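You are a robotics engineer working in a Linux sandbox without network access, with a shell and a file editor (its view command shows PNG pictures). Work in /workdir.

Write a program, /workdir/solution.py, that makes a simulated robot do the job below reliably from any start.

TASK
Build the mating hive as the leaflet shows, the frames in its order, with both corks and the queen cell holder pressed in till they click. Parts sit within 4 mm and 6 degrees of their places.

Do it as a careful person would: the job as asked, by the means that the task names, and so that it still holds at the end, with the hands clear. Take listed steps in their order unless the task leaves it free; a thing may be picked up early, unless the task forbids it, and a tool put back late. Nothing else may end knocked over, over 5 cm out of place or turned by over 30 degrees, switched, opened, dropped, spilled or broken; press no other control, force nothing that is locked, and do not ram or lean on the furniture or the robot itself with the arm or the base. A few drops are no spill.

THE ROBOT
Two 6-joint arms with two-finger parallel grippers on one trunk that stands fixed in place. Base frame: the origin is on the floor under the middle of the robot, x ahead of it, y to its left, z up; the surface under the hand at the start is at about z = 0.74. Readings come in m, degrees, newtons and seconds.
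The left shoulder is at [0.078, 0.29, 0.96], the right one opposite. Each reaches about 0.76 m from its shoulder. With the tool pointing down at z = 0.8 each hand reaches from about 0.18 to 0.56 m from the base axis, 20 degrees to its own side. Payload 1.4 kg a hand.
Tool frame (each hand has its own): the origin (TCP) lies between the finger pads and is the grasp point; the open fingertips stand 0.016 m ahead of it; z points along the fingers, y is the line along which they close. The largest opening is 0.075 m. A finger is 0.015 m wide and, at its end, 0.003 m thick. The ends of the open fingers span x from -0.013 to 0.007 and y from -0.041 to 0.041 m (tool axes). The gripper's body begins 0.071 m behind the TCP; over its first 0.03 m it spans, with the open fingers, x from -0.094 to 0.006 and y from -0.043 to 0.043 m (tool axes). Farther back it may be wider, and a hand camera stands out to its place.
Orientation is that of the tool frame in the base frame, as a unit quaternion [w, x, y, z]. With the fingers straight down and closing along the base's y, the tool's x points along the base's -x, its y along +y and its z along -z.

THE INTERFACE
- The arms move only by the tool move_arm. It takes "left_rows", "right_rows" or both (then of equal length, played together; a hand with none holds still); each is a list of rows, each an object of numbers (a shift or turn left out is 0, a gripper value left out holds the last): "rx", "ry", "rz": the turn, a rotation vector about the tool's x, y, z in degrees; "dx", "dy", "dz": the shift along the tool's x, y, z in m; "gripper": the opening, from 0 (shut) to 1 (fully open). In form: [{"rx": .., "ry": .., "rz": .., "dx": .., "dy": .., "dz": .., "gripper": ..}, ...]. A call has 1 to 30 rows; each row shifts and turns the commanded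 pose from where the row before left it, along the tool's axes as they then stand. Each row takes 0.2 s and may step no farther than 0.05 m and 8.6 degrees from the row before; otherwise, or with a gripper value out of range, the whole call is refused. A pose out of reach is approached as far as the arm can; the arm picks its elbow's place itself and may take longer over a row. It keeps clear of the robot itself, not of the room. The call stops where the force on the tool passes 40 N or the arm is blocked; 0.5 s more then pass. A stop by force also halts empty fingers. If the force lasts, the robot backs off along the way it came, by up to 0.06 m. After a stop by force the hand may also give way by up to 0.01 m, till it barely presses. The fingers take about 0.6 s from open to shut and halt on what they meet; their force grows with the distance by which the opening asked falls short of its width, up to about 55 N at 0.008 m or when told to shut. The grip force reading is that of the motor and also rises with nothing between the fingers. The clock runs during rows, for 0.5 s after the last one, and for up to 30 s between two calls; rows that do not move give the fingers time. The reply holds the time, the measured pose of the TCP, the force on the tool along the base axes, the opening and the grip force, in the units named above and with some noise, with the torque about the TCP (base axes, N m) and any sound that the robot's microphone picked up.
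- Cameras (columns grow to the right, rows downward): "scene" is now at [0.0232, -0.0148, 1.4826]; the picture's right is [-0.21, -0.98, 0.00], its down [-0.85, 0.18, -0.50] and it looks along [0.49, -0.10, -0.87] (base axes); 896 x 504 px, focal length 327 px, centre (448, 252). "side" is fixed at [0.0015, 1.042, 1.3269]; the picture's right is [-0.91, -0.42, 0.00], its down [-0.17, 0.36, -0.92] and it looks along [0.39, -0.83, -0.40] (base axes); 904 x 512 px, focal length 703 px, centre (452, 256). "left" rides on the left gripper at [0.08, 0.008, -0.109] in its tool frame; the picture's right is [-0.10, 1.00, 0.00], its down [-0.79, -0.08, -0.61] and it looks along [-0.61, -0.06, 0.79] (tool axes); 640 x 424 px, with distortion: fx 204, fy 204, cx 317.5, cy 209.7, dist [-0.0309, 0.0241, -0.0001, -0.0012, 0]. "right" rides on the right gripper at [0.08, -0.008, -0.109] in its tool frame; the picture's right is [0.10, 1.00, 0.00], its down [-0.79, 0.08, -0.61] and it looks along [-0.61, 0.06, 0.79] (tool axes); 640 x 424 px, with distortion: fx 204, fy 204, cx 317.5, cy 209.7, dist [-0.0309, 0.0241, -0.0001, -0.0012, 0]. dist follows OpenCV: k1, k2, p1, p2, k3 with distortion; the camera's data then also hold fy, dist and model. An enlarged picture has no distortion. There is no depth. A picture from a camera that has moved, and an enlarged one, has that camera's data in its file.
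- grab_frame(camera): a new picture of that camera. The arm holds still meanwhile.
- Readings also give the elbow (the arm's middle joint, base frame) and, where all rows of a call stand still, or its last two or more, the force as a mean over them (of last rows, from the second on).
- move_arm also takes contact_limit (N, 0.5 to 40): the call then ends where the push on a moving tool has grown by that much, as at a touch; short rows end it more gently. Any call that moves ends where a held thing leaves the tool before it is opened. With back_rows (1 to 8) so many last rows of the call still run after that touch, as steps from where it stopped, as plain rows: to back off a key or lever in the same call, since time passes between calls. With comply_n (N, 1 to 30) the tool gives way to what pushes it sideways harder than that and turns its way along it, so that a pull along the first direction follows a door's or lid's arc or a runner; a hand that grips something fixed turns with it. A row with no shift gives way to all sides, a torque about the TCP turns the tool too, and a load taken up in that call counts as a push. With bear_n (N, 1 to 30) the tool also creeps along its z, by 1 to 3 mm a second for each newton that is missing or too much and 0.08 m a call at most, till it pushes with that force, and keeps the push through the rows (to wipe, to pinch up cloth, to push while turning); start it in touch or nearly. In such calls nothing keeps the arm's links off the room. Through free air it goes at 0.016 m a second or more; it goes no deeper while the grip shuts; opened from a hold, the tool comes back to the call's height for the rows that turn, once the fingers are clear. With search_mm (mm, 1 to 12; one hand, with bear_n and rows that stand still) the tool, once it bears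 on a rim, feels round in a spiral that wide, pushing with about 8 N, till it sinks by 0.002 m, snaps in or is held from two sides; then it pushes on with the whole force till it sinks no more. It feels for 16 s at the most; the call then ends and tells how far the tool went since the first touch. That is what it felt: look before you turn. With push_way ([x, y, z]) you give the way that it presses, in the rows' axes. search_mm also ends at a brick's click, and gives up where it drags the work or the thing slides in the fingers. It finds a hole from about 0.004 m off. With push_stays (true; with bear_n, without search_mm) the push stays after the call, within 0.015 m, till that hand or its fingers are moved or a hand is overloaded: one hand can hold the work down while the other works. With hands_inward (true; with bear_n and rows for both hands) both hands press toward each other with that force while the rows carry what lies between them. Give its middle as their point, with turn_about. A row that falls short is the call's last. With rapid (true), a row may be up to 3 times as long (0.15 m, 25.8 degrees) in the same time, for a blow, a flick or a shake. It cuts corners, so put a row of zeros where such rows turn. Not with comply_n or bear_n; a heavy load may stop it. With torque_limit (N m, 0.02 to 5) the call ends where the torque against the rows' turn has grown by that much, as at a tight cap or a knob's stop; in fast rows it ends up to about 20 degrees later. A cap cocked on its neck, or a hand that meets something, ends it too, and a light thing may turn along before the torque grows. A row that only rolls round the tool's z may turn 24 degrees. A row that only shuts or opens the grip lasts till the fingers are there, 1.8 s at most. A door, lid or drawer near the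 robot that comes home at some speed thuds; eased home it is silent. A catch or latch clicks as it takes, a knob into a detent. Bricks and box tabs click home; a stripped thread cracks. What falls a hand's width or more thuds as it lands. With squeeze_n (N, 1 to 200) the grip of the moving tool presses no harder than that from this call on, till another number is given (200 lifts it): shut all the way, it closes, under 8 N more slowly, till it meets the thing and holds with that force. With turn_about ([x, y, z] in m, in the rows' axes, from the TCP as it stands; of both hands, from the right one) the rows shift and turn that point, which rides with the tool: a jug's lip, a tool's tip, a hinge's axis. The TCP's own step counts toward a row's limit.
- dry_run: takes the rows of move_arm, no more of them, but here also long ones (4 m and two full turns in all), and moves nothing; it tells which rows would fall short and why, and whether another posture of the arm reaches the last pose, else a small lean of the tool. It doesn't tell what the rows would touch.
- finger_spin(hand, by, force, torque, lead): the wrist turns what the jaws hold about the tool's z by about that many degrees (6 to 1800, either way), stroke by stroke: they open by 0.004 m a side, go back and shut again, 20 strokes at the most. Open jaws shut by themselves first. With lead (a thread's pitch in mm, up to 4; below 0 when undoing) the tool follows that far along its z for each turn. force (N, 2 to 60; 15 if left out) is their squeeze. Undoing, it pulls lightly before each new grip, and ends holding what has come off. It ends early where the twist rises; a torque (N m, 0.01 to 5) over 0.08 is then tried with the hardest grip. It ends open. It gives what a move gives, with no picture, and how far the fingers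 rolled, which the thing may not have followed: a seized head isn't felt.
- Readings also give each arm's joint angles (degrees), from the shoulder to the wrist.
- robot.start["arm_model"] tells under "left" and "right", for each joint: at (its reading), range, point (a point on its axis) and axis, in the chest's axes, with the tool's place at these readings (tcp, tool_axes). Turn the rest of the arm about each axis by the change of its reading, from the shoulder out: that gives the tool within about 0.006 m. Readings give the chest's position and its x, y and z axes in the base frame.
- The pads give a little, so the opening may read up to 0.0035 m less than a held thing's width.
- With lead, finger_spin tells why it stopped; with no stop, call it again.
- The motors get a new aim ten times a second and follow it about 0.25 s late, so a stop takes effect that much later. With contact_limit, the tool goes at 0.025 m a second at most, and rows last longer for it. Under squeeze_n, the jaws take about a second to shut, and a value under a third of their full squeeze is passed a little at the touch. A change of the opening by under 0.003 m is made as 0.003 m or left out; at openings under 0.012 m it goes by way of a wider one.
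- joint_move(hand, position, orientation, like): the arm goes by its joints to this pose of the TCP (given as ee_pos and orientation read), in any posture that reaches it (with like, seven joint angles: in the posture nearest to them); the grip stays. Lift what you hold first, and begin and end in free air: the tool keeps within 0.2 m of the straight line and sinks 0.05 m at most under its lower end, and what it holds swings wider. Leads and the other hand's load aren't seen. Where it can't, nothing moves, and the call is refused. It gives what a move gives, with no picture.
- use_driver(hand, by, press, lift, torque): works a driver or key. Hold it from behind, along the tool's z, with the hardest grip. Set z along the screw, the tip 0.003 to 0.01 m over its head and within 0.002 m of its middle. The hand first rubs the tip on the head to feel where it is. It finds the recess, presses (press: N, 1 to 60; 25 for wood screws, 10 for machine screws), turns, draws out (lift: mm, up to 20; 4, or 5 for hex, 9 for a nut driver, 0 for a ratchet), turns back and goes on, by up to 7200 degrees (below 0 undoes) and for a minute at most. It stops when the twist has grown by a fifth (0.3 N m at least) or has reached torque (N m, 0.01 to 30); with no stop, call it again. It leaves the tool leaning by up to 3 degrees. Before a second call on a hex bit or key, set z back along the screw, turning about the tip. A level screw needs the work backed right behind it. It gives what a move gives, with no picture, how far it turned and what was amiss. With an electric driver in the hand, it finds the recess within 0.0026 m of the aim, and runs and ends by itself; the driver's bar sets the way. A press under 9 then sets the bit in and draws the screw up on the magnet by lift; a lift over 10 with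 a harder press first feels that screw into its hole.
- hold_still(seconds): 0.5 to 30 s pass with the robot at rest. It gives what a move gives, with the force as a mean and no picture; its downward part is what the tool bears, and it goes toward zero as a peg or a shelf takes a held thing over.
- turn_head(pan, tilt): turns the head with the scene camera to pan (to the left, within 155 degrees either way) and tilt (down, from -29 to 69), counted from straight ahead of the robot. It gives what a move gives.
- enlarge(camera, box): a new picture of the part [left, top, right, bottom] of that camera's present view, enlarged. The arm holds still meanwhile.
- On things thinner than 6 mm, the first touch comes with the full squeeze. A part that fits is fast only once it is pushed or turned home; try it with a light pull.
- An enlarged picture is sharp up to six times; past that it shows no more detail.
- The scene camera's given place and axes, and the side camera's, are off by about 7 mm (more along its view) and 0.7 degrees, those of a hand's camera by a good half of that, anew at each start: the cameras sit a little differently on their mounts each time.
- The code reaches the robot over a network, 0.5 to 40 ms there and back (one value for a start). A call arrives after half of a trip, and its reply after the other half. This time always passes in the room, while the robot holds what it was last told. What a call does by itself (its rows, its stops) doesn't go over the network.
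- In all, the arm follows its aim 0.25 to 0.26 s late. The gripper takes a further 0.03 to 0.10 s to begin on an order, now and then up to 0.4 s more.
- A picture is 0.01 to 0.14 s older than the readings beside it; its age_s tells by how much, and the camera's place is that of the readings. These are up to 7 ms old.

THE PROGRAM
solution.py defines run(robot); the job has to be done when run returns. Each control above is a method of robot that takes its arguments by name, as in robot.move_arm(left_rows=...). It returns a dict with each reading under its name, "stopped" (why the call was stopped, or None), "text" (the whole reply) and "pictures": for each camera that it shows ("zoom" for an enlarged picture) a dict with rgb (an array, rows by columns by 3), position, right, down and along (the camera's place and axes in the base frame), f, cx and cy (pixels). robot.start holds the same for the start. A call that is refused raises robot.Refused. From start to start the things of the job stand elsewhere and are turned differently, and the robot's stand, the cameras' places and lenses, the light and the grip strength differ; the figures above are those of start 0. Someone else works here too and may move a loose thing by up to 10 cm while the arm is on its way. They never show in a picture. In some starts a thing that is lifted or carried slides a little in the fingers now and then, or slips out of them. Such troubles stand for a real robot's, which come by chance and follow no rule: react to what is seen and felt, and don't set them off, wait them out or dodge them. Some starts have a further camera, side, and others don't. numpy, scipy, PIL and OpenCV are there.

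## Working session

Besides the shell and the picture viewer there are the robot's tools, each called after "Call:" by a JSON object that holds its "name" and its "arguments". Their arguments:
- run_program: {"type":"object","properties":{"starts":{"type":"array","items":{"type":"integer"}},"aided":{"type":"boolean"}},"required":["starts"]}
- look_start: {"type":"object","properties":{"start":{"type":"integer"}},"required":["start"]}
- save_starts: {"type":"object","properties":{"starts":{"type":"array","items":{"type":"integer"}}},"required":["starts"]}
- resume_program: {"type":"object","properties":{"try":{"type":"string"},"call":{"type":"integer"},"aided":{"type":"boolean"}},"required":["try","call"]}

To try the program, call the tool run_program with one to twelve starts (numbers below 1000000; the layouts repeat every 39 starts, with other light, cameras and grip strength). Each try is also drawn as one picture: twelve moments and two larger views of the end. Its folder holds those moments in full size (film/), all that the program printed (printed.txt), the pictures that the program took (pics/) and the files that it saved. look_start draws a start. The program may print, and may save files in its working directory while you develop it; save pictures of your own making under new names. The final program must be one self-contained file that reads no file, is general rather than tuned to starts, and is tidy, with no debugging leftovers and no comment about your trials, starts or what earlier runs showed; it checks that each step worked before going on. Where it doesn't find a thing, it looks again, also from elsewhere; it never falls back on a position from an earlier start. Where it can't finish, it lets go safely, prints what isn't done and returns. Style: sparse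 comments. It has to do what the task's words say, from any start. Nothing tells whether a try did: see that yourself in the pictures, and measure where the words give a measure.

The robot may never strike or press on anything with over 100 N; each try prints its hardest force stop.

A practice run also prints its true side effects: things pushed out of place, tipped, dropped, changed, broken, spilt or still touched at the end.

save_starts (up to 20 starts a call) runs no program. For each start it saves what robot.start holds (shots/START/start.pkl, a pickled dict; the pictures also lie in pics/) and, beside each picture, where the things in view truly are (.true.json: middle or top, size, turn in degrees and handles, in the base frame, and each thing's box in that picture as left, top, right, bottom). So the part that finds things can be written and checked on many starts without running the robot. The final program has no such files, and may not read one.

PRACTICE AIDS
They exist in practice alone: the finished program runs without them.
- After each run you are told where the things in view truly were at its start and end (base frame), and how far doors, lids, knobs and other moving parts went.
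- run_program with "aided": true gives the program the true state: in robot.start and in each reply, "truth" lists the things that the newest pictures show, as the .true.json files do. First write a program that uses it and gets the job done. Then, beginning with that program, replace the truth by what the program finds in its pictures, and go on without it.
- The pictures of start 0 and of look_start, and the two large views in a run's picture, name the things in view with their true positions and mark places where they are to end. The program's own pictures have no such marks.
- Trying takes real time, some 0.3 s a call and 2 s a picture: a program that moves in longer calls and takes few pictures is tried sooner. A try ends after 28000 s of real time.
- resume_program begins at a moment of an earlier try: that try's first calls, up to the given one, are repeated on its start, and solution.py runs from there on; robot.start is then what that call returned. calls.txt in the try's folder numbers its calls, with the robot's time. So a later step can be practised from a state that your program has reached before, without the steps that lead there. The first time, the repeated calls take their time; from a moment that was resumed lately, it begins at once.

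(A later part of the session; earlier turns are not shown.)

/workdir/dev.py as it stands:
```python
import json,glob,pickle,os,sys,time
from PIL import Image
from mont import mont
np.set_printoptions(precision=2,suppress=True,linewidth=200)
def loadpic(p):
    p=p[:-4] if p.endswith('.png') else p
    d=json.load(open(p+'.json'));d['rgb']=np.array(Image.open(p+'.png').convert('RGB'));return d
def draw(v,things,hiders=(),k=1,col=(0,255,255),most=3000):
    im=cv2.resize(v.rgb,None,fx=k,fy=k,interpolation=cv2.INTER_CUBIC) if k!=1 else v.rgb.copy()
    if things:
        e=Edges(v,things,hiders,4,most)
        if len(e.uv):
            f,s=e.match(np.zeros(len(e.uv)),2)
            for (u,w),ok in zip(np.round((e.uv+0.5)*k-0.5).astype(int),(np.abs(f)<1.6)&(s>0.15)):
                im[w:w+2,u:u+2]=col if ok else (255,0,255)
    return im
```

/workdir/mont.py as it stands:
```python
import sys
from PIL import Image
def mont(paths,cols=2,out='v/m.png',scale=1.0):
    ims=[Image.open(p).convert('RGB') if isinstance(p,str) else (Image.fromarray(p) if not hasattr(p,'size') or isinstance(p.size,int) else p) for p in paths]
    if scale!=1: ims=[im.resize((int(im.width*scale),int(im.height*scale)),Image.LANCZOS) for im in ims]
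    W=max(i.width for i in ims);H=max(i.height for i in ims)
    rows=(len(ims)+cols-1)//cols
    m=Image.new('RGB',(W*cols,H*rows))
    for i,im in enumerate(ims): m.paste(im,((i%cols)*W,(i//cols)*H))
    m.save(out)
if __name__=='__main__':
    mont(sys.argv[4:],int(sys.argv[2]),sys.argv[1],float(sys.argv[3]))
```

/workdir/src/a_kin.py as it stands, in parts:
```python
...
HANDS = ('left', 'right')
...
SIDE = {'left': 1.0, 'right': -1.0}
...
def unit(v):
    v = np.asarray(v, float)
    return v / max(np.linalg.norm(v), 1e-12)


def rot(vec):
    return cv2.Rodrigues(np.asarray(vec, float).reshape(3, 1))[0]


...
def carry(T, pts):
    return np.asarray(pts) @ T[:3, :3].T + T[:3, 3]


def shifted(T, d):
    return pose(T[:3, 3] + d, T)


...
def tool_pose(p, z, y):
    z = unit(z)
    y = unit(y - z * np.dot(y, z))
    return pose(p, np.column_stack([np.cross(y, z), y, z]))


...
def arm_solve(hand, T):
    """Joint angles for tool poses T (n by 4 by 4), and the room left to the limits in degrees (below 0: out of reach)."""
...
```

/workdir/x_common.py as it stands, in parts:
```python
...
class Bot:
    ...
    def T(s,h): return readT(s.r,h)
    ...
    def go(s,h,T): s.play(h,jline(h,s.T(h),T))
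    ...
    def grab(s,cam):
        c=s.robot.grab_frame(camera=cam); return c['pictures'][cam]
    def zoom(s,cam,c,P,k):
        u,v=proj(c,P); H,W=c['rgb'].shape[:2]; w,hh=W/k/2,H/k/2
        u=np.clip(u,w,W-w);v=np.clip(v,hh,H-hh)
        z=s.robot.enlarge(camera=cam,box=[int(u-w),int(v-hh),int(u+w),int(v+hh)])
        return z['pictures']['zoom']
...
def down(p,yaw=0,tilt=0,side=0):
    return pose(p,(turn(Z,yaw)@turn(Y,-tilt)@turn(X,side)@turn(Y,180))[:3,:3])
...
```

```bash
cd /workdir; d=$(ls -d runs/* | tail -1); echo $d; head -36 $d/printed.txt | cut -c1-360; ls $d/pics/*.png | xargs -n1 basename | tr '\n' ' '
```

```text
runs/005_start0
right err mm [-2.1 -0.9  2.7] deg [-0.3  -0.11 -0.16] F [1.8, -2.3, 0.3] t 3.0
left err mm [ 0.2 -2.1  0.2] deg [0.   0.28 0.32] F [0.0, -0.7, 1.5] t 8.6
0.038 [0.3603, 0.0181, 1.0202] [0.616, 0.632, 0.35, -0.313]
left err mm [ 0.7  3.6 -0.8] deg [-0.11 -0.34 -0.69] F [4.1, -1.7, 1.5] t 14.1
0.0751
0.038
0.0149
left err mm [-0.2 -1.  -0.2] deg [0.16 0.49 0.16] F [1.3, 0.5, 0.4] t 22.8
right err mm [ 1.  -0.9  1.9] deg [ 0.4  -0.16 -0.32] F [0.2, 0.5, 2.4] t 27.2
parallel tips 0.08 every row is in reach
parallel tips 0.05 every row is in reach
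parallel tips 0.035 every row is in reach
parallel tips 0.02 every row is in reach
parallel tips 0.01 every row is in reach
parallel tips 0.0 every row is in reach
left err mm [ 2.3 -0.7  1.9] deg [-0.47 -0.77 -0.24] F [3.2, -0.5, 0.1] t 35.1
right err mm [0.2 0.6 1. ] deg [ 0.39 -0.09  0.48] F [1.8, -1.0, -1.6] t 38.2
V cams in 0.08 every row is in reach
V cams in 0.05 every row is in reach
V cams in 0.035 left hand would fall short: row 1 (row 1: joint 6 at its end (1 is at the shoulder); short by 0.013 m and 1.0 degrees; no clear posture reaches the last pose from here; it does with the tool turned by [-11.0, 8.0, -7.0] degrees about the base axes) right hand would fall short: row 1 (row 1: joint 6 at its end (1 is at the should
V cams in 0.02 left hand would fall short: row 1 (row 1: joint 6 at its end (1 is at the shoulder); short by 0.027 m and 1.0 degrees; no clear posture reaches the last pose from here; it does with the tool turned by [-11.0, 8.0, -7.0] degrees about the base axes) right hand would fall short: row 1 (row 1: joint 6 at its end (1 is at the should
V cams in 0.01 left hand would fall short: row 1 (row 1: joint 6 at its end (1 is at the shoulder); short by 0.039 m and 1.0 degrees; no clear posture reaches the last pose from here; it does with the tool turned by [-11.0, 8.0, -7.0] degrees about the base axes) right hand would fall short: row 1 (row 1: joint 6 at its end (1 is at the should
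V cams in 0.0 left hand would fall short: row 1 (row 1: joint 6 at its end (1 is at the shoulder); short by 0.048 m and 0.0 degrees; no clear posture reaches the last pose from here; it does with the tool turned by [0.0, 12.0, -10.0] degrees about the base axes) right hand would fall short: row 1 (row 1: joint 6 at its end (1 is at the should
left err mm [ 0.1  0.3 -1.6] deg [0.22 0.7  0.6 ] F [0.8, -0.7, 0.4] t 40.9
right err mm [-0.9  1.5 -2.3] deg [-0.22  0.33 -0.25] F [-1.4, 0.3, 1.0] t 43.6
V side 0.08 every row is in reach
V side 0.05 every row is in reach
V side 0.035 every row is in reach
V side 0.02 every row is in reach
V side 0.01 every row is in reach
V side 0.0 every row is in reach
left err mm [2.5 1.6 0. ] deg [ 0.34 -0.73 -0.1 ] F [-2.5, -3.1, -1.9] t 46.3
right err mm [2.  1.9 2.4] deg [-0.01 -0.17  0.11] F [-2.4, 0.0, -0.9] t 49.3
right err mm [-1.4 -2.6 -0.4] deg [-0.2   0.05 -0.26] F [0.4, -0.1, 1.5] t 50.4
STOP stopped in row 2 (right hand): the force on the tool changed by as much as was asked; the commanded pose now lies on the row's line, as far along as the tool got
right err mm [-45.3  -3.4  -1.6] deg [-0.91  4.22 -0.12] F [6.3, 0.9, -1.0] t 52.1
000_left.png 000_right.png 000_scene.png 000_side.png 006_scene.png 007_zoom.png 008_zoom.png 012_zoom.png 014_zoom.png 016_zoom.png 050_scene.png 051_zoom.png 053_zoom.png 
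```

```bash
cd /workdir; P=runs/005_start0/pics; python3 - <<'EOF'
for f in ('src/a_kin.py','src/b_solid.py','src/d_see.py','dev.py'): exec(open(f).read())
P='runs/005_start0/pics/'
a,b=loadpic(P+'051_zoom')['rgb'],loadpic(P+'053_zoom')['rgb']
def gam(x): return (255*(x/255.)**0.55).astype(np.uint8)
mont([gam(loadpic(P+'007_zoom')['rgb']),gam(loadpic(P+'008_zoom')['rgb']),(a//2+b//2),gam(loadpic(P+'014_zoom')['rgb'])],2)
EOF
```

```text
(no output)
```

View /workdir/v/m.png

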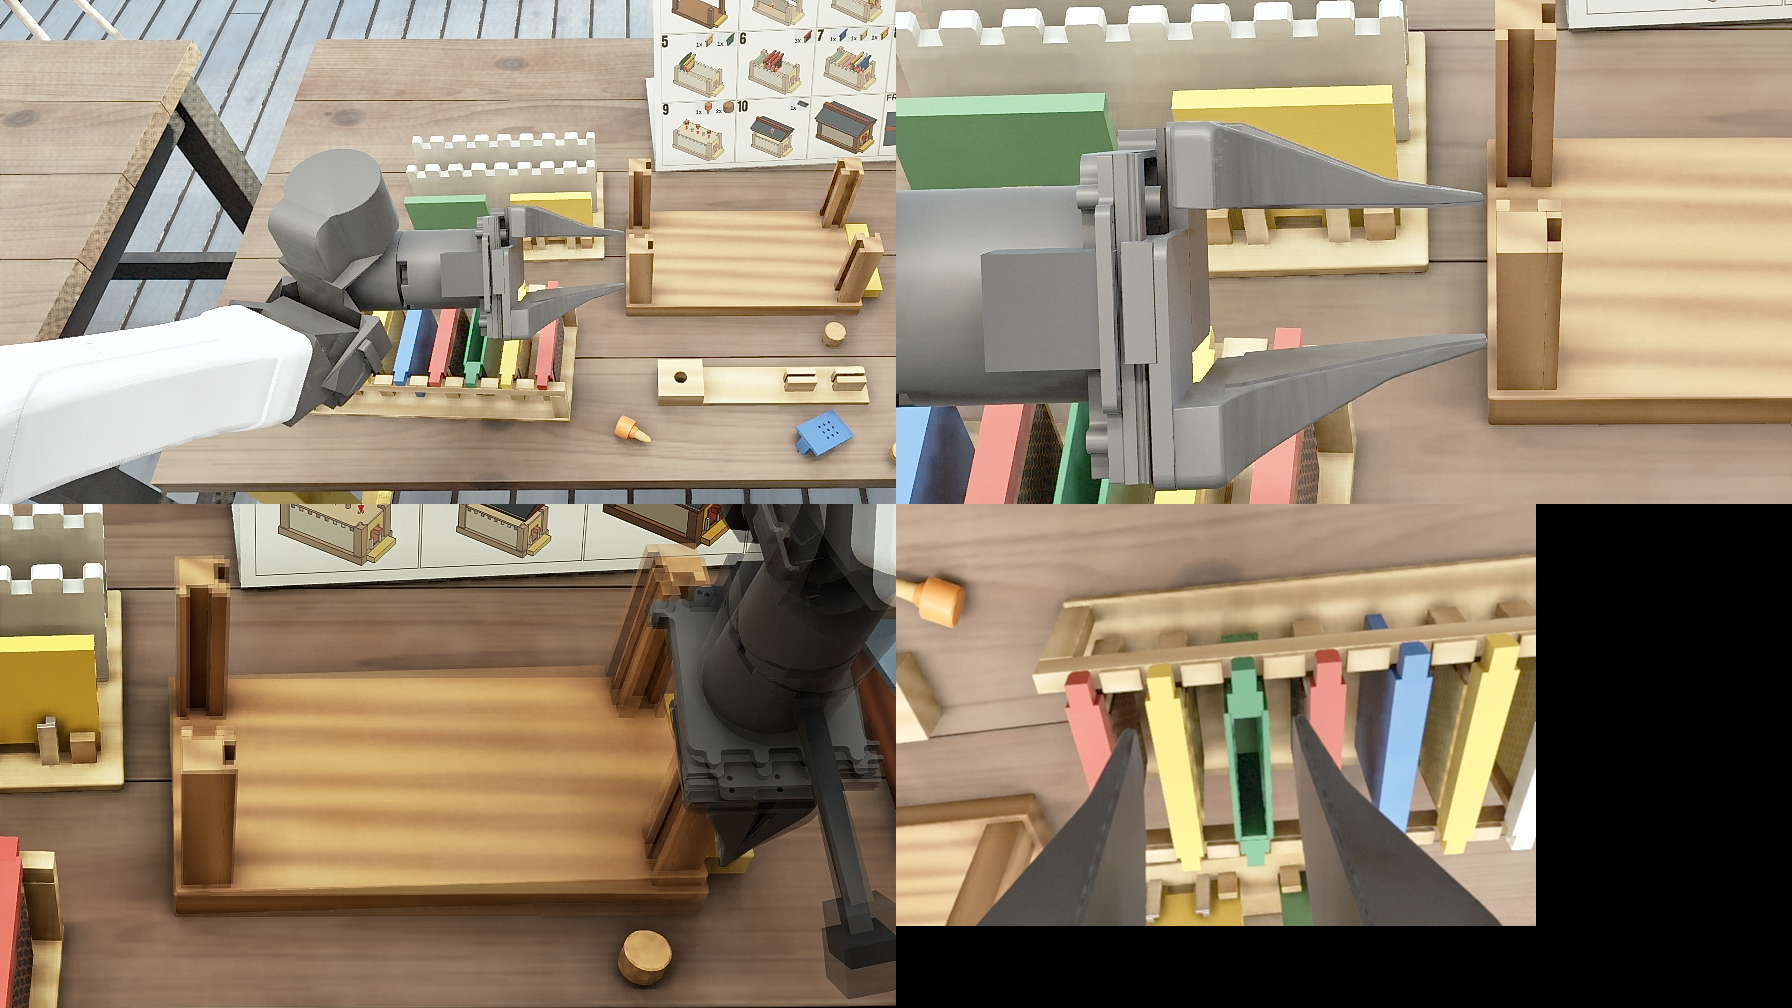

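```bash
cd /workdir; cat > x3.py <<'EOF'
PARK={'left':down((0.22,0.52,1.0),50),'right':down((0.2,-0.5,1.0),-50)}
def run(robot):
    b=Bot(robot)
    for h in HANDS:
        b.go(h,shifted(b.T(h),Z*max(0,1.0-b.T(h)[2,3])))
        b.go(h,PARK[h])
    b.r=robot.turn_head(pan=-10,tilt=57)
    c=b.grab('scene')
    k=1150/c['f']
    for P in ((0.42,0.2,0.78),(0.44,-0.17,0.76),(0.47,-0.55,0.76)): b.zoom('scene',c,P,k)
    b.zoom('scene',c,(0.72,-0.15,0.86),k)
    if abs(c['f']-327.1)<0.2 or abs(c['f']-352.8)<0.2:
        p=np.array([0.40,0.12,1.0]);d=unit(p-c['position'])
        best=max([tool_pose(p,rot(d*a)@unit(np.cross(d,Y)),s*d) for a in np.arange(0,6.28,0.1) for s in (1,-1)],key=lambda T:arm_solve('left',T)[1][0]-100*(T[2,2]>0)-100*(T[2,0]<-0.6))
        b.go('left',best);b.r=robot.move_arm(left_rows=[dict(gripper=0)]);print(b.r['left_ee_pos'],b.r['left_orientation'])
        b.zoom('scene',c,carry(best,[-0.0,0,-0.12]),2);b.zoom('scene',c,carry(best,[-0.02,0,-0.025]),5)
    for h in HANDS:
        b.go(h,down((0.33,0.17*SIDE[h],0.97),0,-5))
        for g in (1,0.35):
            b.r=robot.move_arm(**{h+'_rows':[dict(gripper=g)]});print(b.r[h+'_gripper_width'])
            robot.enlarge(camera=h,box=[190,110,450,282])
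EOF
cat src/a_kin.py x_common.py x3.py > solution.py
```

```text
(no output)
```

Call:
{"name": "run_program", "arguments": {"starts": [1,4,5,7,8,9], "aided": true}}

```text
start 1: the program ran to its end; ended at 22 s after 24 calls; force stops 0; side effects: none; picture: runs/006_start1/film.png
truly, at the start (base frame, m): side wall middle [0.465, 0.095, 0.794], turned -89.0 degrees; side wall middle [0.513, 0.096, 0.794], turned -89.0 degrees; entrance wall middle [0.413, 0.032, 0.794], turned -89.0 degrees; entrance slide middle [0.215, -0.097, 0.744], turned -80.0 degrees; vent wall middle [0.411, 0.156, 0.794], turned -89.0 degrees; vent slide middle [0.33, -0.117, 0.751], turned 43.0 degrees; frame feeder middle [0.286, 0.299, 0.78], turned -80.0 degrees; honey frame middle [0.29, 0.176, 0.792], turned -90.0 degrees; dark comb frame middle [0.29, -0.004, 0.792], turned -90.0 degrees; dark comb frame middle [0.29, 0.248, 0.792], turned -90.0 degrees; dark comb frame middle [0.29, 0.104, 0.792], turned -90.0 degrees; honey frame middle [0.29, 0.032, 0.792], turned -90.0 degrees; wax sheet frame middle [0.29, 0.212, 0.792], turned -90.0 degrees; dummy board middle [0.29, 0.14, 0.792], turned -90.0 degrees; crown board middle [0.252, -0.548, 0.753], turned -81.0 degrees; hive roof middle [0.534, -0.577, 0.776], turned -30.0 degrees
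truly, at the end (base frame, m): side wall middle [0.465, 0.095, 0.794], turned -89.0 degrees; side wall middle [0.513, 0.096, 0.794], turned -89.0 degrees; entrance wall middle [0.413, 0.032, 0.794], turned -89.0 degrees; entrance slide middle [0.215, -0.097, 0.744], turned -80.0 degrees; vent wall middle [0.411, 0.156, 0.794], turned -89.0 degrees; vent slide middle [0.33, -0.117, 0.751], turned 43.0 degrees; frame feeder middle [0.286, 0.299, 0.78], turned -80.0 degrees; honey frame middle [0.29, 0.176, 0.792], turned -90.0 degrees; dark comb frame middle [0.29, -0.004, 0.792], turned -90.0 degrees; dark comb frame middle [0.29, 0.248, 0.792], turned -90.0 degrees; dark comb frame middle [0.29, 0.104, 0.792], turned -90.0 degrees; honey frame middle [0.29, 0.032, 0.792], turned -90.0 degrees; wax sheet frame middle [0.29, 0.212, 0.792], turned -90.0 degrees; dummy board middle [0.29, 0.14, 0.792], turned -90.0 degrees; crown board middle [0.252, -0.548, 0.753], turned -81.0 degrees; hive roof middle [0.534, -0.577, 0.776], turned -30.0 degrees
left err mm [-0.2  0.3 -0.6] deg [-0.    0.   -0.11] F [-2.7, 0.8, -2.5] t 0.8
left err mm [0.1 1.5 0.9] deg [ 0.26 -0.01  0.16] F [-1.8, -3.8, -2.2] t 3.3
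right err mm [-0.5 -0.4 -0.9] deg [-0.  0. -0.] F [0.7, 0.2, 0.5] t 4.1
right err mm [0.2 0.3 0.5] deg [-0.16  0.2  -0.16] F [3.6, -3.5, 1.2] t 6.6
left err mm [-3.  -2.  -0.2] deg [ 0.42  0.1  -0.1 ] F [4.2, 2.2, -0.4] t 11.4
[0.397, 0.1179, 0.9994] [0.162, 0.269, 0.762, -0.566]
left err mm [ 1.  -1.4 -0. ] deg [-0.59 -0.19 -0.32] F [-0.2, 1.4, -1.5] t 15.4
0.0746
0.0257
right err mm [-1.7 -1.9  1.8] deg [ 0.13 -0.3   0.45] F [-1.6, -0.7, -1.9] t 20.3
0.0749
0.0257

start 4: the program ran to its end; ended at 17 s after 20 calls; force stops 0; side effects: none; picture: runs/006_start4/film.png
truly, at the start (base frame, m): side wall middle [0.45, 0.074, 0.794], turned -103.0 degrees; side wall middle [0.497, 0.063, 0.794], turned -103.0 degrees; entrance wall middle [0.385, 0.025, 0.794], turned -103.0 degrees; entrance slide middle [0.304, -0.155, 0.758], turned 140.0 degrees; vent wall middle [0.411, 0.146, 0.794], turned -103.0 degrees; vent slide middle [0.262, -0.222, 0.759], turned 23.0 degrees; frame feeder middle [0.256, 0.039, 0.792], turned -90.0 degrees; honey frame middle [0.257, 0.147, 0.792], turned -90.0 degrees; dark comb frame middle [0.256, -0.033, 0.792], turned -90.0 degrees; dark comb frame middle [0.257, 0.219, 0.792], turned -90.0 degrees; dark comb frame middle [0.256, 0.075, 0.792], turned -90.0 degrees; honey frame middle [0.256, 0.003, 0.792], turned -90.0 degrees; wax sheet frame middle [0.257, 0.183, 0.792], turned -90.0 degrees; dummy board middle [0.257, 0.111, 0.792], turned -90.0 degrees; crown board middle [0.25, -0.569, 0.753], turned -89.0 degrees; hive roof middle [0.614, -0.581, 0.776], turned -22.0 degrees
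truly, at the end (base frame, m): side wall middle [0.45, 0.074, 0.794], turned -103.0 degrees; side wall middle [0.497, 0.063, 0.794], turned -103.0 degrees; entrance wall middle [0.385, 0.025, 0.794], turned -103.0 degrees; entrance slide middle [0.304, -0.155, 0.758], turned 140.0 degrees; vent wall middle [0.411, 0.146, 0.794], turned -103.0 degrees; vent slide middle [0.262, -0.222, 0.759], turned 23.0 degrees; frame feeder middle [0.256, 0.039, 0.792], turned -90.0 degrees; honey frame middle [0.257, 0.147, 0.792], turned -90.0 degrees; dark comb frame middle [0.256, -0.033, 0.792], turned -90.0 degrees; dark comb frame middle [0.257, 0.219, 0.792], turned -90.0 degrees; dark comb frame middle [0.256, 0.075, 0.792], turned -90.0 degrees; honey frame middle [0.256, 0.003, 0.792], turned -90.0 degrees; wax sheet frame middle [0.257, 0.183, 0.792], turned -90.0 degrees; dummy board middle [0.257, 0.111, 0.792], turned -90.0 degrees; crown board middle [0.25, -0.569, 0.753], turned -89.0 degrees; hive roof middle [0.614, -0.581, 0.776], turned -22.0 degrees
left err mm [-0.   0.2  0.1] deg [0. 0. 0.] F [-0.9, -0.2, -0.1] t 0.8
left err mm [-1.   0.7 -2.8] deg [0.01 0.26 0.05] F [1.4, 1.1, 0.7] t 3.6
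right err mm [-0.  -0.1 -0. ] deg [-0.  0. -0.] F [0.5, 0.0, 0.2] t 4.3
right err mm [ 1.5  0.4 -2. ] deg [-0.16  0.2  -0.41] F [1.6, -0.9, 0.4] t 6.6
left err mm [-0.4  2.   2.9] deg [ 0.11 -0.41 -0.12] F [1.7, -1.1, 1.8] t 10.3
0.0749
0.026
right err mm [-1.5  0.7  5. ] deg [ 0.14 -0.3   0.68] F [2.0, 0.0, 1.1] t 14.8
0.0749
0.026

start 5: the program ran to its end; ended at 17 s after 20 calls; force stops 0; side effects: none; picture: runs/006_start5/film.png
truly, at the start (base frame, m): side wall middle [0.563, 0.022, 0.794], turned -85.0 degrees; side wall middle [0.61, 0.026, 0.794], turned -85.0 degrees; entrance wall middle [0.514, -0.045, 0.794], turned -85.0 degrees; entrance slide middle [0.366, -0.405, 0.744], turned 178.0 degrees; vent wall middle [0.504, 0.079, 0.794], turned -85.0 degrees; vent slide middle [0.268, -0.361, 0.744], turned -78.0 degrees; frame feeder middle [0.243, -0.043, 0.78], turned -9.0 degrees; honey frame middle [0.348, 0.129, 0.792], turned -87.0 degrees; dark comb frame middle [0.358, -0.051, 0.792], turned -87.0 degrees; dark comb frame middle [0.344, 0.2, 0.792], turned -87.0 degrees; dark comb frame middle [0.352, 0.057, 0.792], turned -87.0 degrees; honey frame middle [0.356, -0.015, 0.792], turned -87.0 degrees; wax sheet frame middle [0.346, 0.164, 0.792], turned -87.0 degrees; dummy board middle [0.35, 0.093, 0.792], turned -87.0 degrees; crown board middle [0.384, -0.614, 0.753], turned -80.0 degrees; hive roof middle [0.649, -0.726, 0.776], turned 48.0 degrees
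truly, at the end (base frame, m): side wall middle [0.563, 0.022, 0.794], turned -85.0 degrees; side wall middle [0.61, 0.026, 0.794], turned -85.0 degrees; entrance wall middle [0.514, -0.045, 0.794], turned -85.0 degrees; entrance slide middle [0.366, -0.405, 0.744], turned 178.0 degrees; vent wall middle [0.504, 0.079, 0.794], turned -85.0 degrees; vent slide middle [0.268, -0.361, 0.744], turned -78.0 degrees; frame feeder middle [0.243, -0.043, 0.78], turned -9.0 degrees; honey frame middle [0.348, 0.129, 0.792], turned -87.0 degrees; dark comb frame middle [0.358, -0.051, 0.792], turned -87.0 degrees; dark comb frame middle [0.344, 0.2, 0.792], turned -87.0 degrees; dark comb frame middle [0.352, 0.057, 0.792], turned -87.0 degrees; honey frame middle [0.356, -0.015, 0.792], turned -87.0 degrees; wax sheet frame middle [0.346, 0.164, 0.792], turned -87.0 degrees; dummy board middle [0.35, 0.093, 0.792], turned -87.0 degrees; crown board middle [0.384, -0.614, 0.753], turned -80.0 degrees; hive roof middle [0.649, -0.726, 0.776], turned 48.0 degrees
left err mm [ 0.3 -0.2 -0.7] deg [-0. -0. -0.] F [-1.5, 1.2, -1.6] t 0.8
left err mm [ 0.   0.4 -0.7] deg [0.01 0.26 0.16] F [-1.0, -2.1, -2.1] t 3.9
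right err mm [ 0.1 -1.3 -0.2] deg [ 0.12 -0.11 -0.23] F [-2.1, 0.0, -2.5] t 4.6
right err mm [-0.4 -0.5  0.2] deg [-0.16  0.2  -0.16] F [1.3, -1.4, 0.5] t 6.7
left err mm [-1.7  0.8  2. ] deg [ 0.33 -0.3  -0.24] F [-0.3, 0.5, -0.1] t 10.5
0.075
0.0265
right err mm [-0.1  0.   1.6] deg [ 0.25 -0.3   0.56] F [-3.3, -2.1, -1.9] t 14.9
0.075
0.0265

start 7: the program ran to its end; ended at 17 s after 20 calls; force stops 0; side effects: none; picture: runs/006_start7/film.png
truly, at the start (base frame, m): side wall middle [0.568, 0.146, 0.794], turned -95.0 degrees; side wall middle [0.615, 0.142, 0.794], turned -95.0 degrees; entrance wall middle [0.509, 0.089, 0.794], turned -95.0 degrees; entrance slide middle [0.406, -0.085, 0.755], turned -103.0 degrees; vent wall middle [0.519, 0.212, 0.794], turned -95.0 degrees; vent slide middle [0.648, -0.137, 0.744], turned -80.0 degrees; frame feeder middle [0.317, 0.096, 0.792], turned -88.0 degrees; honey frame middle [0.314, 0.204, 0.792], turned -88.0 degrees; dark comb frame middle [0.319, 0.025, 0.792], turned -88.0 degrees; dark comb frame middle [0.312, 0.276, 0.792], turned -88.0 degrees; dark comb frame middle [0.316, 0.132, 0.792], turned -88.0 degrees; honey frame middle [0.318, 0.06, 0.792], turned -88.0 degrees; wax sheet frame middle [0.313, 0.24, 0.792], turned -88.0 degrees; dummy board middle [0.315, 0.168, 0.792], turned -88.0 degrees; crown board middle [0.343, -0.492, 0.753], turned -94.0 degrees; hive roof middle [0.557, -0.518, 0.776], turned -95.0 degrees
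truly, at the end (base frame, m): side wall middle [0.568, 0.146, 0.794], turned -95.0 degrees; side wall middle [0.615, 0.142, 0.794], turned -95.0 degrees; entrance wall middle [0.509, 0.089, 0.794], turned -95.0 degrees; entrance slide middle [0.406, -0.085, 0.755], turned -103.0 degrees; vent wall middle [0.519, 0.212, 0.794], turned -95.0 degrees; vent slide middle [0.648, -0.137, 0.744], turned -80.0 degrees; frame feeder middle [0.317, 0.096, 0.792], turned -88.0 degrees; honey frame middle [0.314, 0.204, 0.792], turned -88.0 degrees; dark comb frame middle [0.319, 0.025, 0.792], turned -88.0 degrees; dark comb frame middle [0.312, 0.276, 0.792], turned -88.0 degrees; dark comb frame middle [0.316, 0.132, 0.792], turned -88.0 degrees; honey frame middle [0.318, 0.06, 0.792], turned -88.0 degrees; wax sheet frame middle [0.313, 0.24, 0.792], turned -88.0 degrees; dummy board middle [0.315, 0.168, 0.792], turned -88.0 degrees; crown board middle [0.343, -0.492, 0.753], turned -94.0 degrees; hive roof middle [0.557, -0.518, 0.776], turned -95.0 degrees
left err mm [-0.1  0.2 -0.9] deg [-0.12 -0.23  0.  ] F [-3.9, 2.7, -3.1] t 0.9
left err mm [-2.2  2.3  1.8] deg [0.42 0.45 0.05] F [-1.5, -3.3, -0.4] t 3.4
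right err mm [0. 0. 0.] deg [ 0. -0.  0.] F [-0.2, 0.2, 0.4] t 4.1
right err mm [ 0.7  0.1 -1.7] deg [-0.01  0.26 -0.41] F [1.8, -1.3, 1.5] t 7.0
left err mm [ 2.1 -0.8  3.1] deg [-0.35 -0.41 -0.1 ] F [1.9, 0.1, 1.0] t 10.8
0.075
0.0261
right err mm [-3.3 -1.5  1.6] deg [-0.2  -0.41  0.58] F [-3.0, -1.1, -1.2] t 15.2
0.075
0.0258

start 8: the program ran to its end; ended at 17 s after 20 calls; force stops 0; side effects: none; picture: runs/006_start8/film.png
truly, at the start (base frame, m): side wall middle [0.501, 0.172, 0.794], turned -82.0 degrees; side wall middle [0.548, 0.179, 0.794], turned -82.0 degrees; entrance wall middle [0.457, 0.102, 0.794], turned -82.0 degrees; entrance slide middle [0.212, -0.118, 0.744], turned -175.0 degrees; vent wall middle [0.439, 0.225, 0.794], turned -82.0 degrees; vent slide middle [0.567, -0.167, 0.744], turned 68.0 degrees; frame feeder middle [0.243, -0.007, 0.78], turned -89.0 degrees; honey frame middle [0.251, 0.245, 0.792], turned -89.0 degrees; dark comb frame middle [0.253, 0.065, 0.792], turned -89.0 degrees; dark comb frame middle [0.25, 0.317, 0.792], turned -89.0 degrees; dark comb frame middle [0.252, 0.173, 0.792], turned -89.0 degrees; honey frame middle [0.253, 0.101, 0.792], turned -89.0 degrees; wax sheet frame middle [0.25, 0.281, 0.792], turned -89.0 degrees; dummy board middle [0.251, 0.209, 0.792], turned -89.0 degrees; crown board middle [0.286, -0.506, 0.753], turned -76.0 degrees; hive roof middle [0.506, -0.492, 0.776], turned -78.0 degrees
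truly, at the end (base frame, m): side wall middle [0.501, 0.172, 0.794], turned -82.0 degrees; side wall middle [0.548, 0.179, 0.794], turned -82.0 degrees; entrance wall middle [0.457, 0.102, 0.794], turned -82.0 degrees; entrance slide middle [0.212, -0.118, 0.744], turned -175.0 degrees; vent wall middle [0.439, 0.225, 0.794], turned -82.0 degrees; vent slide middle [0.567, -0.167, 0.744], turned 68.0 degrees; frame feeder middle [0.243, -0.007, 0.78], turned -89.0 degrees; honey frame middle [0.251, 0.245, 0.792], turned -89.0 degrees; dark comb frame middle [0.253, 0.065, 0.792], turned -89.0 degrees; dark comb frame middle [0.25, 0.317, 0.792], turned -89.0 degrees; dark comb frame middle [0.252, 0.173, 0.792], turned -89.0 degrees; honey frame middle [0.253, 0.101, 0.792], turned -89.0 degrees; wax sheet frame middle [0.25, 0.281, 0.792], turned -89.0 degrees; dummy board middle [0.251, 0.209, 0.792], turned -89.0 degrees; crown board middle [0.286, -0.506, 0.753], turned -76.0 degrees; hive roof middle [0.506, -0.492, 0.776], turned -78.0 degrees
left err mm [ 1.1  0.  -0.6] deg [-0.11 -0.11  0.  ] F [-4.3, 0.1, -1.6] t 0.8
left err mm [-1.8  0.8 -0.7] deg [0.21 0.1  0.05] F [1.5, 1.2, 0.8] t 2.9
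right err mm [0.4 0.1 0.3] deg [0.11 0.   0.  ] F [-3.4, -2.9, -2.4] t 3.6
right err mm [-1.2 -0.8  0. ] deg [-0.01  0.26 -0.41] F [3.0, -3.3, 0.4] t 6.8
left err mm [0.8 0.5 2.9] deg [-0.12  0.04 -0.11] F [-5.3, 1.8, -2.1] t 10.6
0.0749
0.0264
right err mm [-1.2  0.1 -1.3] deg [ 0.02 -0.3   0.46] F [-4.7, -1.7, -1.5] t 14.9
0.0749
0.0262

start 9: the program ran to its end; ended at 17 s after 20 calls; force stops 0; side effects: none; picture: runs/006_start9/film.png
truly, at the start (base frame, m): side wall middle [0.627, 0.099, 0.794], turned -81.0 degrees; side wall middle [0.674, 0.106, 0.794], turned -81.0 degrees; entrance wall middle [0.583, 0.029, 0.794], turned -81.0 degrees; entrance slide middle [0.385, -0.355, 0.744], turned 115.0 degrees; vent wall middle [0.564, 0.152, 0.794], turned -81.0 degrees; vent slide middle [0.345, -0.017, 0.744], turned -148.0 degrees; frame feeder middle [0.451, 0.076, 0.792], turned -90.0 degrees; honey frame middle [0.451, 0.184, 0.792], turned -90.0 degrees; dark comb frame middle [0.452, 0.004, 0.792], turned -90.0 degrees; dark comb frame middle [0.451, 0.256, 0.792], turned -90.0 degrees; dark comb frame middle [0.451, 0.112, 0.792], turned -90.0 degrees; honey frame middle [0.451, 0.04, 0.792], turned -90.0 degrees; wax sheet frame middle [0.451, 0.22, 0.792], turned -90.0 degrees; dummy board middle [0.451, 0.148, 0.792], turned -90.0 degrees; crown board middle [0.49, -0.553, 0.753], turned -76.0 degrees; hive roof middle [0.697, -0.564, 0.776], turned -86.0 degrees
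truly, at the end (base frame, m): side wall middle [0.627, 0.099, 0.794], turned -81.0 degrees; side wall middle [0.674, 0.106, 0.794], turned -81.0 degrees; entrance wall middle [0.583, 0.029, 0.794], turned -81.0 degrees; entrance slide middle [0.385, -0.355, 0.744], turned 115.0 degrees; vent wall middle [0.564, 0.152, 0.794], turned -81.0 degrees; vent slide middle [0.345, -0.017, 0.744], turned -148.0 degrees; frame feeder middle [0.451, 0.076, 0.792], turned -90.0 degrees; honey frame middle [0.451, 0.184, 0.792], turned -90.0 degrees; dark comb frame middle [0.452, 0.004, 0.792], turned -90.0 degrees; dark comb frame middle [0.451, 0.256, 0.792], turned -90.0 degrees; dark comb frame middle [0.451, 0.112, 0.792], turned -90.0 degrees; honey frame middle [0.451, 0.04, 0.792], turned -90.0 degrees; wax sheet frame middle [0.451, 0.22, 0.792], turned -90.0 degrees; dummy board middle [0.451, 0.148, 0.792], turned -90.0 degrees; crown board middle [0.49, -0.553, 0.753], turned -76.0 degrees; hive roof middle [0.697, -0.564, 0.776], turned -86.0 degrees
left err mm [ 0.   0.  -1.2] deg [-0.11 -0.11  0.  ] F [-3.6, 1.5, -2.4] t 0.8
left err mm [-0.3 -2.3  3.1] deg [0.06 0.41 0.16] F [-0.9, 0.0, -1.4] t 3.1
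right err mm [ 0.1 -0.1  0. ] deg [0.11 0.   0.  ] F [-0.9, 0.2, -0.4] t 3.8
right err mm [-4.   1.2  0.2] deg [-0.16  0.2  -0.16] F [2.6, -2.2, 2.0] t 6.8
left err mm [-4.2  3.   0.7] deg [ 0.22 -0.41 -0.24] F [0.8, -0.9, 1.1] t 10.5
0.0749
0.0261
right err mm [ 4.1 -1.   0.4] deg [-0.12 -0.3  -0.11] F [-4.0, -0.7, -0.7] t 14.8
0.0749
0.0264
```

```bash
cd /workdir; ls runs; d=runs/*_start1; cat $d/printed.txt; ls $d/pics/*.png | xargs -n1 basename | tr '\n' ' '
```

```text
002_start0
003_start0
004_start0
005_start0
006_start1
006_start4
006_start5
006_start7
006_start8
006_start9
left err mm [-0.2  0.3 -0.6] deg [-0.    0.   -0.11] F [-2.7, 0.8, -2.5] t 0.8
left err mm [0.1 1.5 0.9] deg [ 0.26 -0.01  0.16] F [-1.8, -3.8, -2.2] t 3.3
right err mm [-0.5 -0.4 -0.9] deg [-0.  0. -0.] F [0.7, 0.2, 0.5] t 4.1
right err mm [0.2 0.3 0.5] deg [-0.16  0.2  -0.16] F [3.6, -3.5, 1.2] t 6.6
left err mm [-3.  -2.  -0.2] deg [ 0.42  0.1  -0.1 ] F [4.2, 2.2, -0.4] t 11.4
[0.397, 0.1179, 0.9994] [0.162, 0.269, 0.762, -0.566]
left err mm [ 1.  -1.4 -0. ] deg [-0.59 -0.19 -0.32] F [-0.2, 1.4, -1.5] t 15.4
0.0746
0.0257
right err mm [-1.7 -1.9  1.8] deg [ 0.13 -0.3   0.45] F [-1.6, -0.7, -1.9] t 20.3
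0.0749
0.0257
000_left.png 000_right.png 000_scene.png 000_side.png 007_scene.png 008_zoom.png 009_zoom.png 010_zoom.png 011_zoom.png 014_zoom.png 015_zoom.png 019_zoom.png 021_zoom.png 025_zoom.png 027_zoom.png 
```

```bash
cd /workdir && ls && ls runs/ runs/006_start1 runs/006_start1/pics && wc -l src/*.py *.py
```

```text
b0.pkl
b1.pkl
bp.py
dev.py
dims.py
mont.py
pics
runs
shots
solution.py
src
start0
t_b2.py
t_bundle.py
t_dim.py
t_kin.py
v
w0.pkl
x1.py
x2.py
x3.py
x_common.py
runs/:
002_start0
003_start0
004_start0
005_start0
006_start1
006_start4
006_start5
006_start7
006_start8
006_start9

runs/006_start1:
calls.txt
film
film.png
pics
printed.txt
solution.py

runs/006_start1/pics:
000_left.json
000_left.png
000_right.json
000_right.png
000_scene.json
000_scene.png
000_side.json
000_side.png
007_scene.json
007_scene.png
008_zoom.json
008_zoom.png
009_zoom.json
009_zoom.png
010_zoom.json
010_zoom.png
011_zoom.json
011_zoom.png
014_zoom.json
014_zoom.png
015_zoom.json
015_zoom.png
019_zoom.json
019_zoom.png
021_zoom.json
021_zoom.png
025_zoom.json
025_zoom.png
027_zoom.json
027_zoom.png
  146 src/a_kin.py
  101 src/b_solid.py
  241 src/d_see.py
   30 bp.py
   16 dev.py
   66 dims.py
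   12 mont.py
  214 solution.py
   45 t_b2.py
  100 t_bundle.py
   28 t_dim.py
   14 t_kin.py
   49 x1.py
   38 x2.py
   21 x3.py
   47 x_common.py
 1168 total
```

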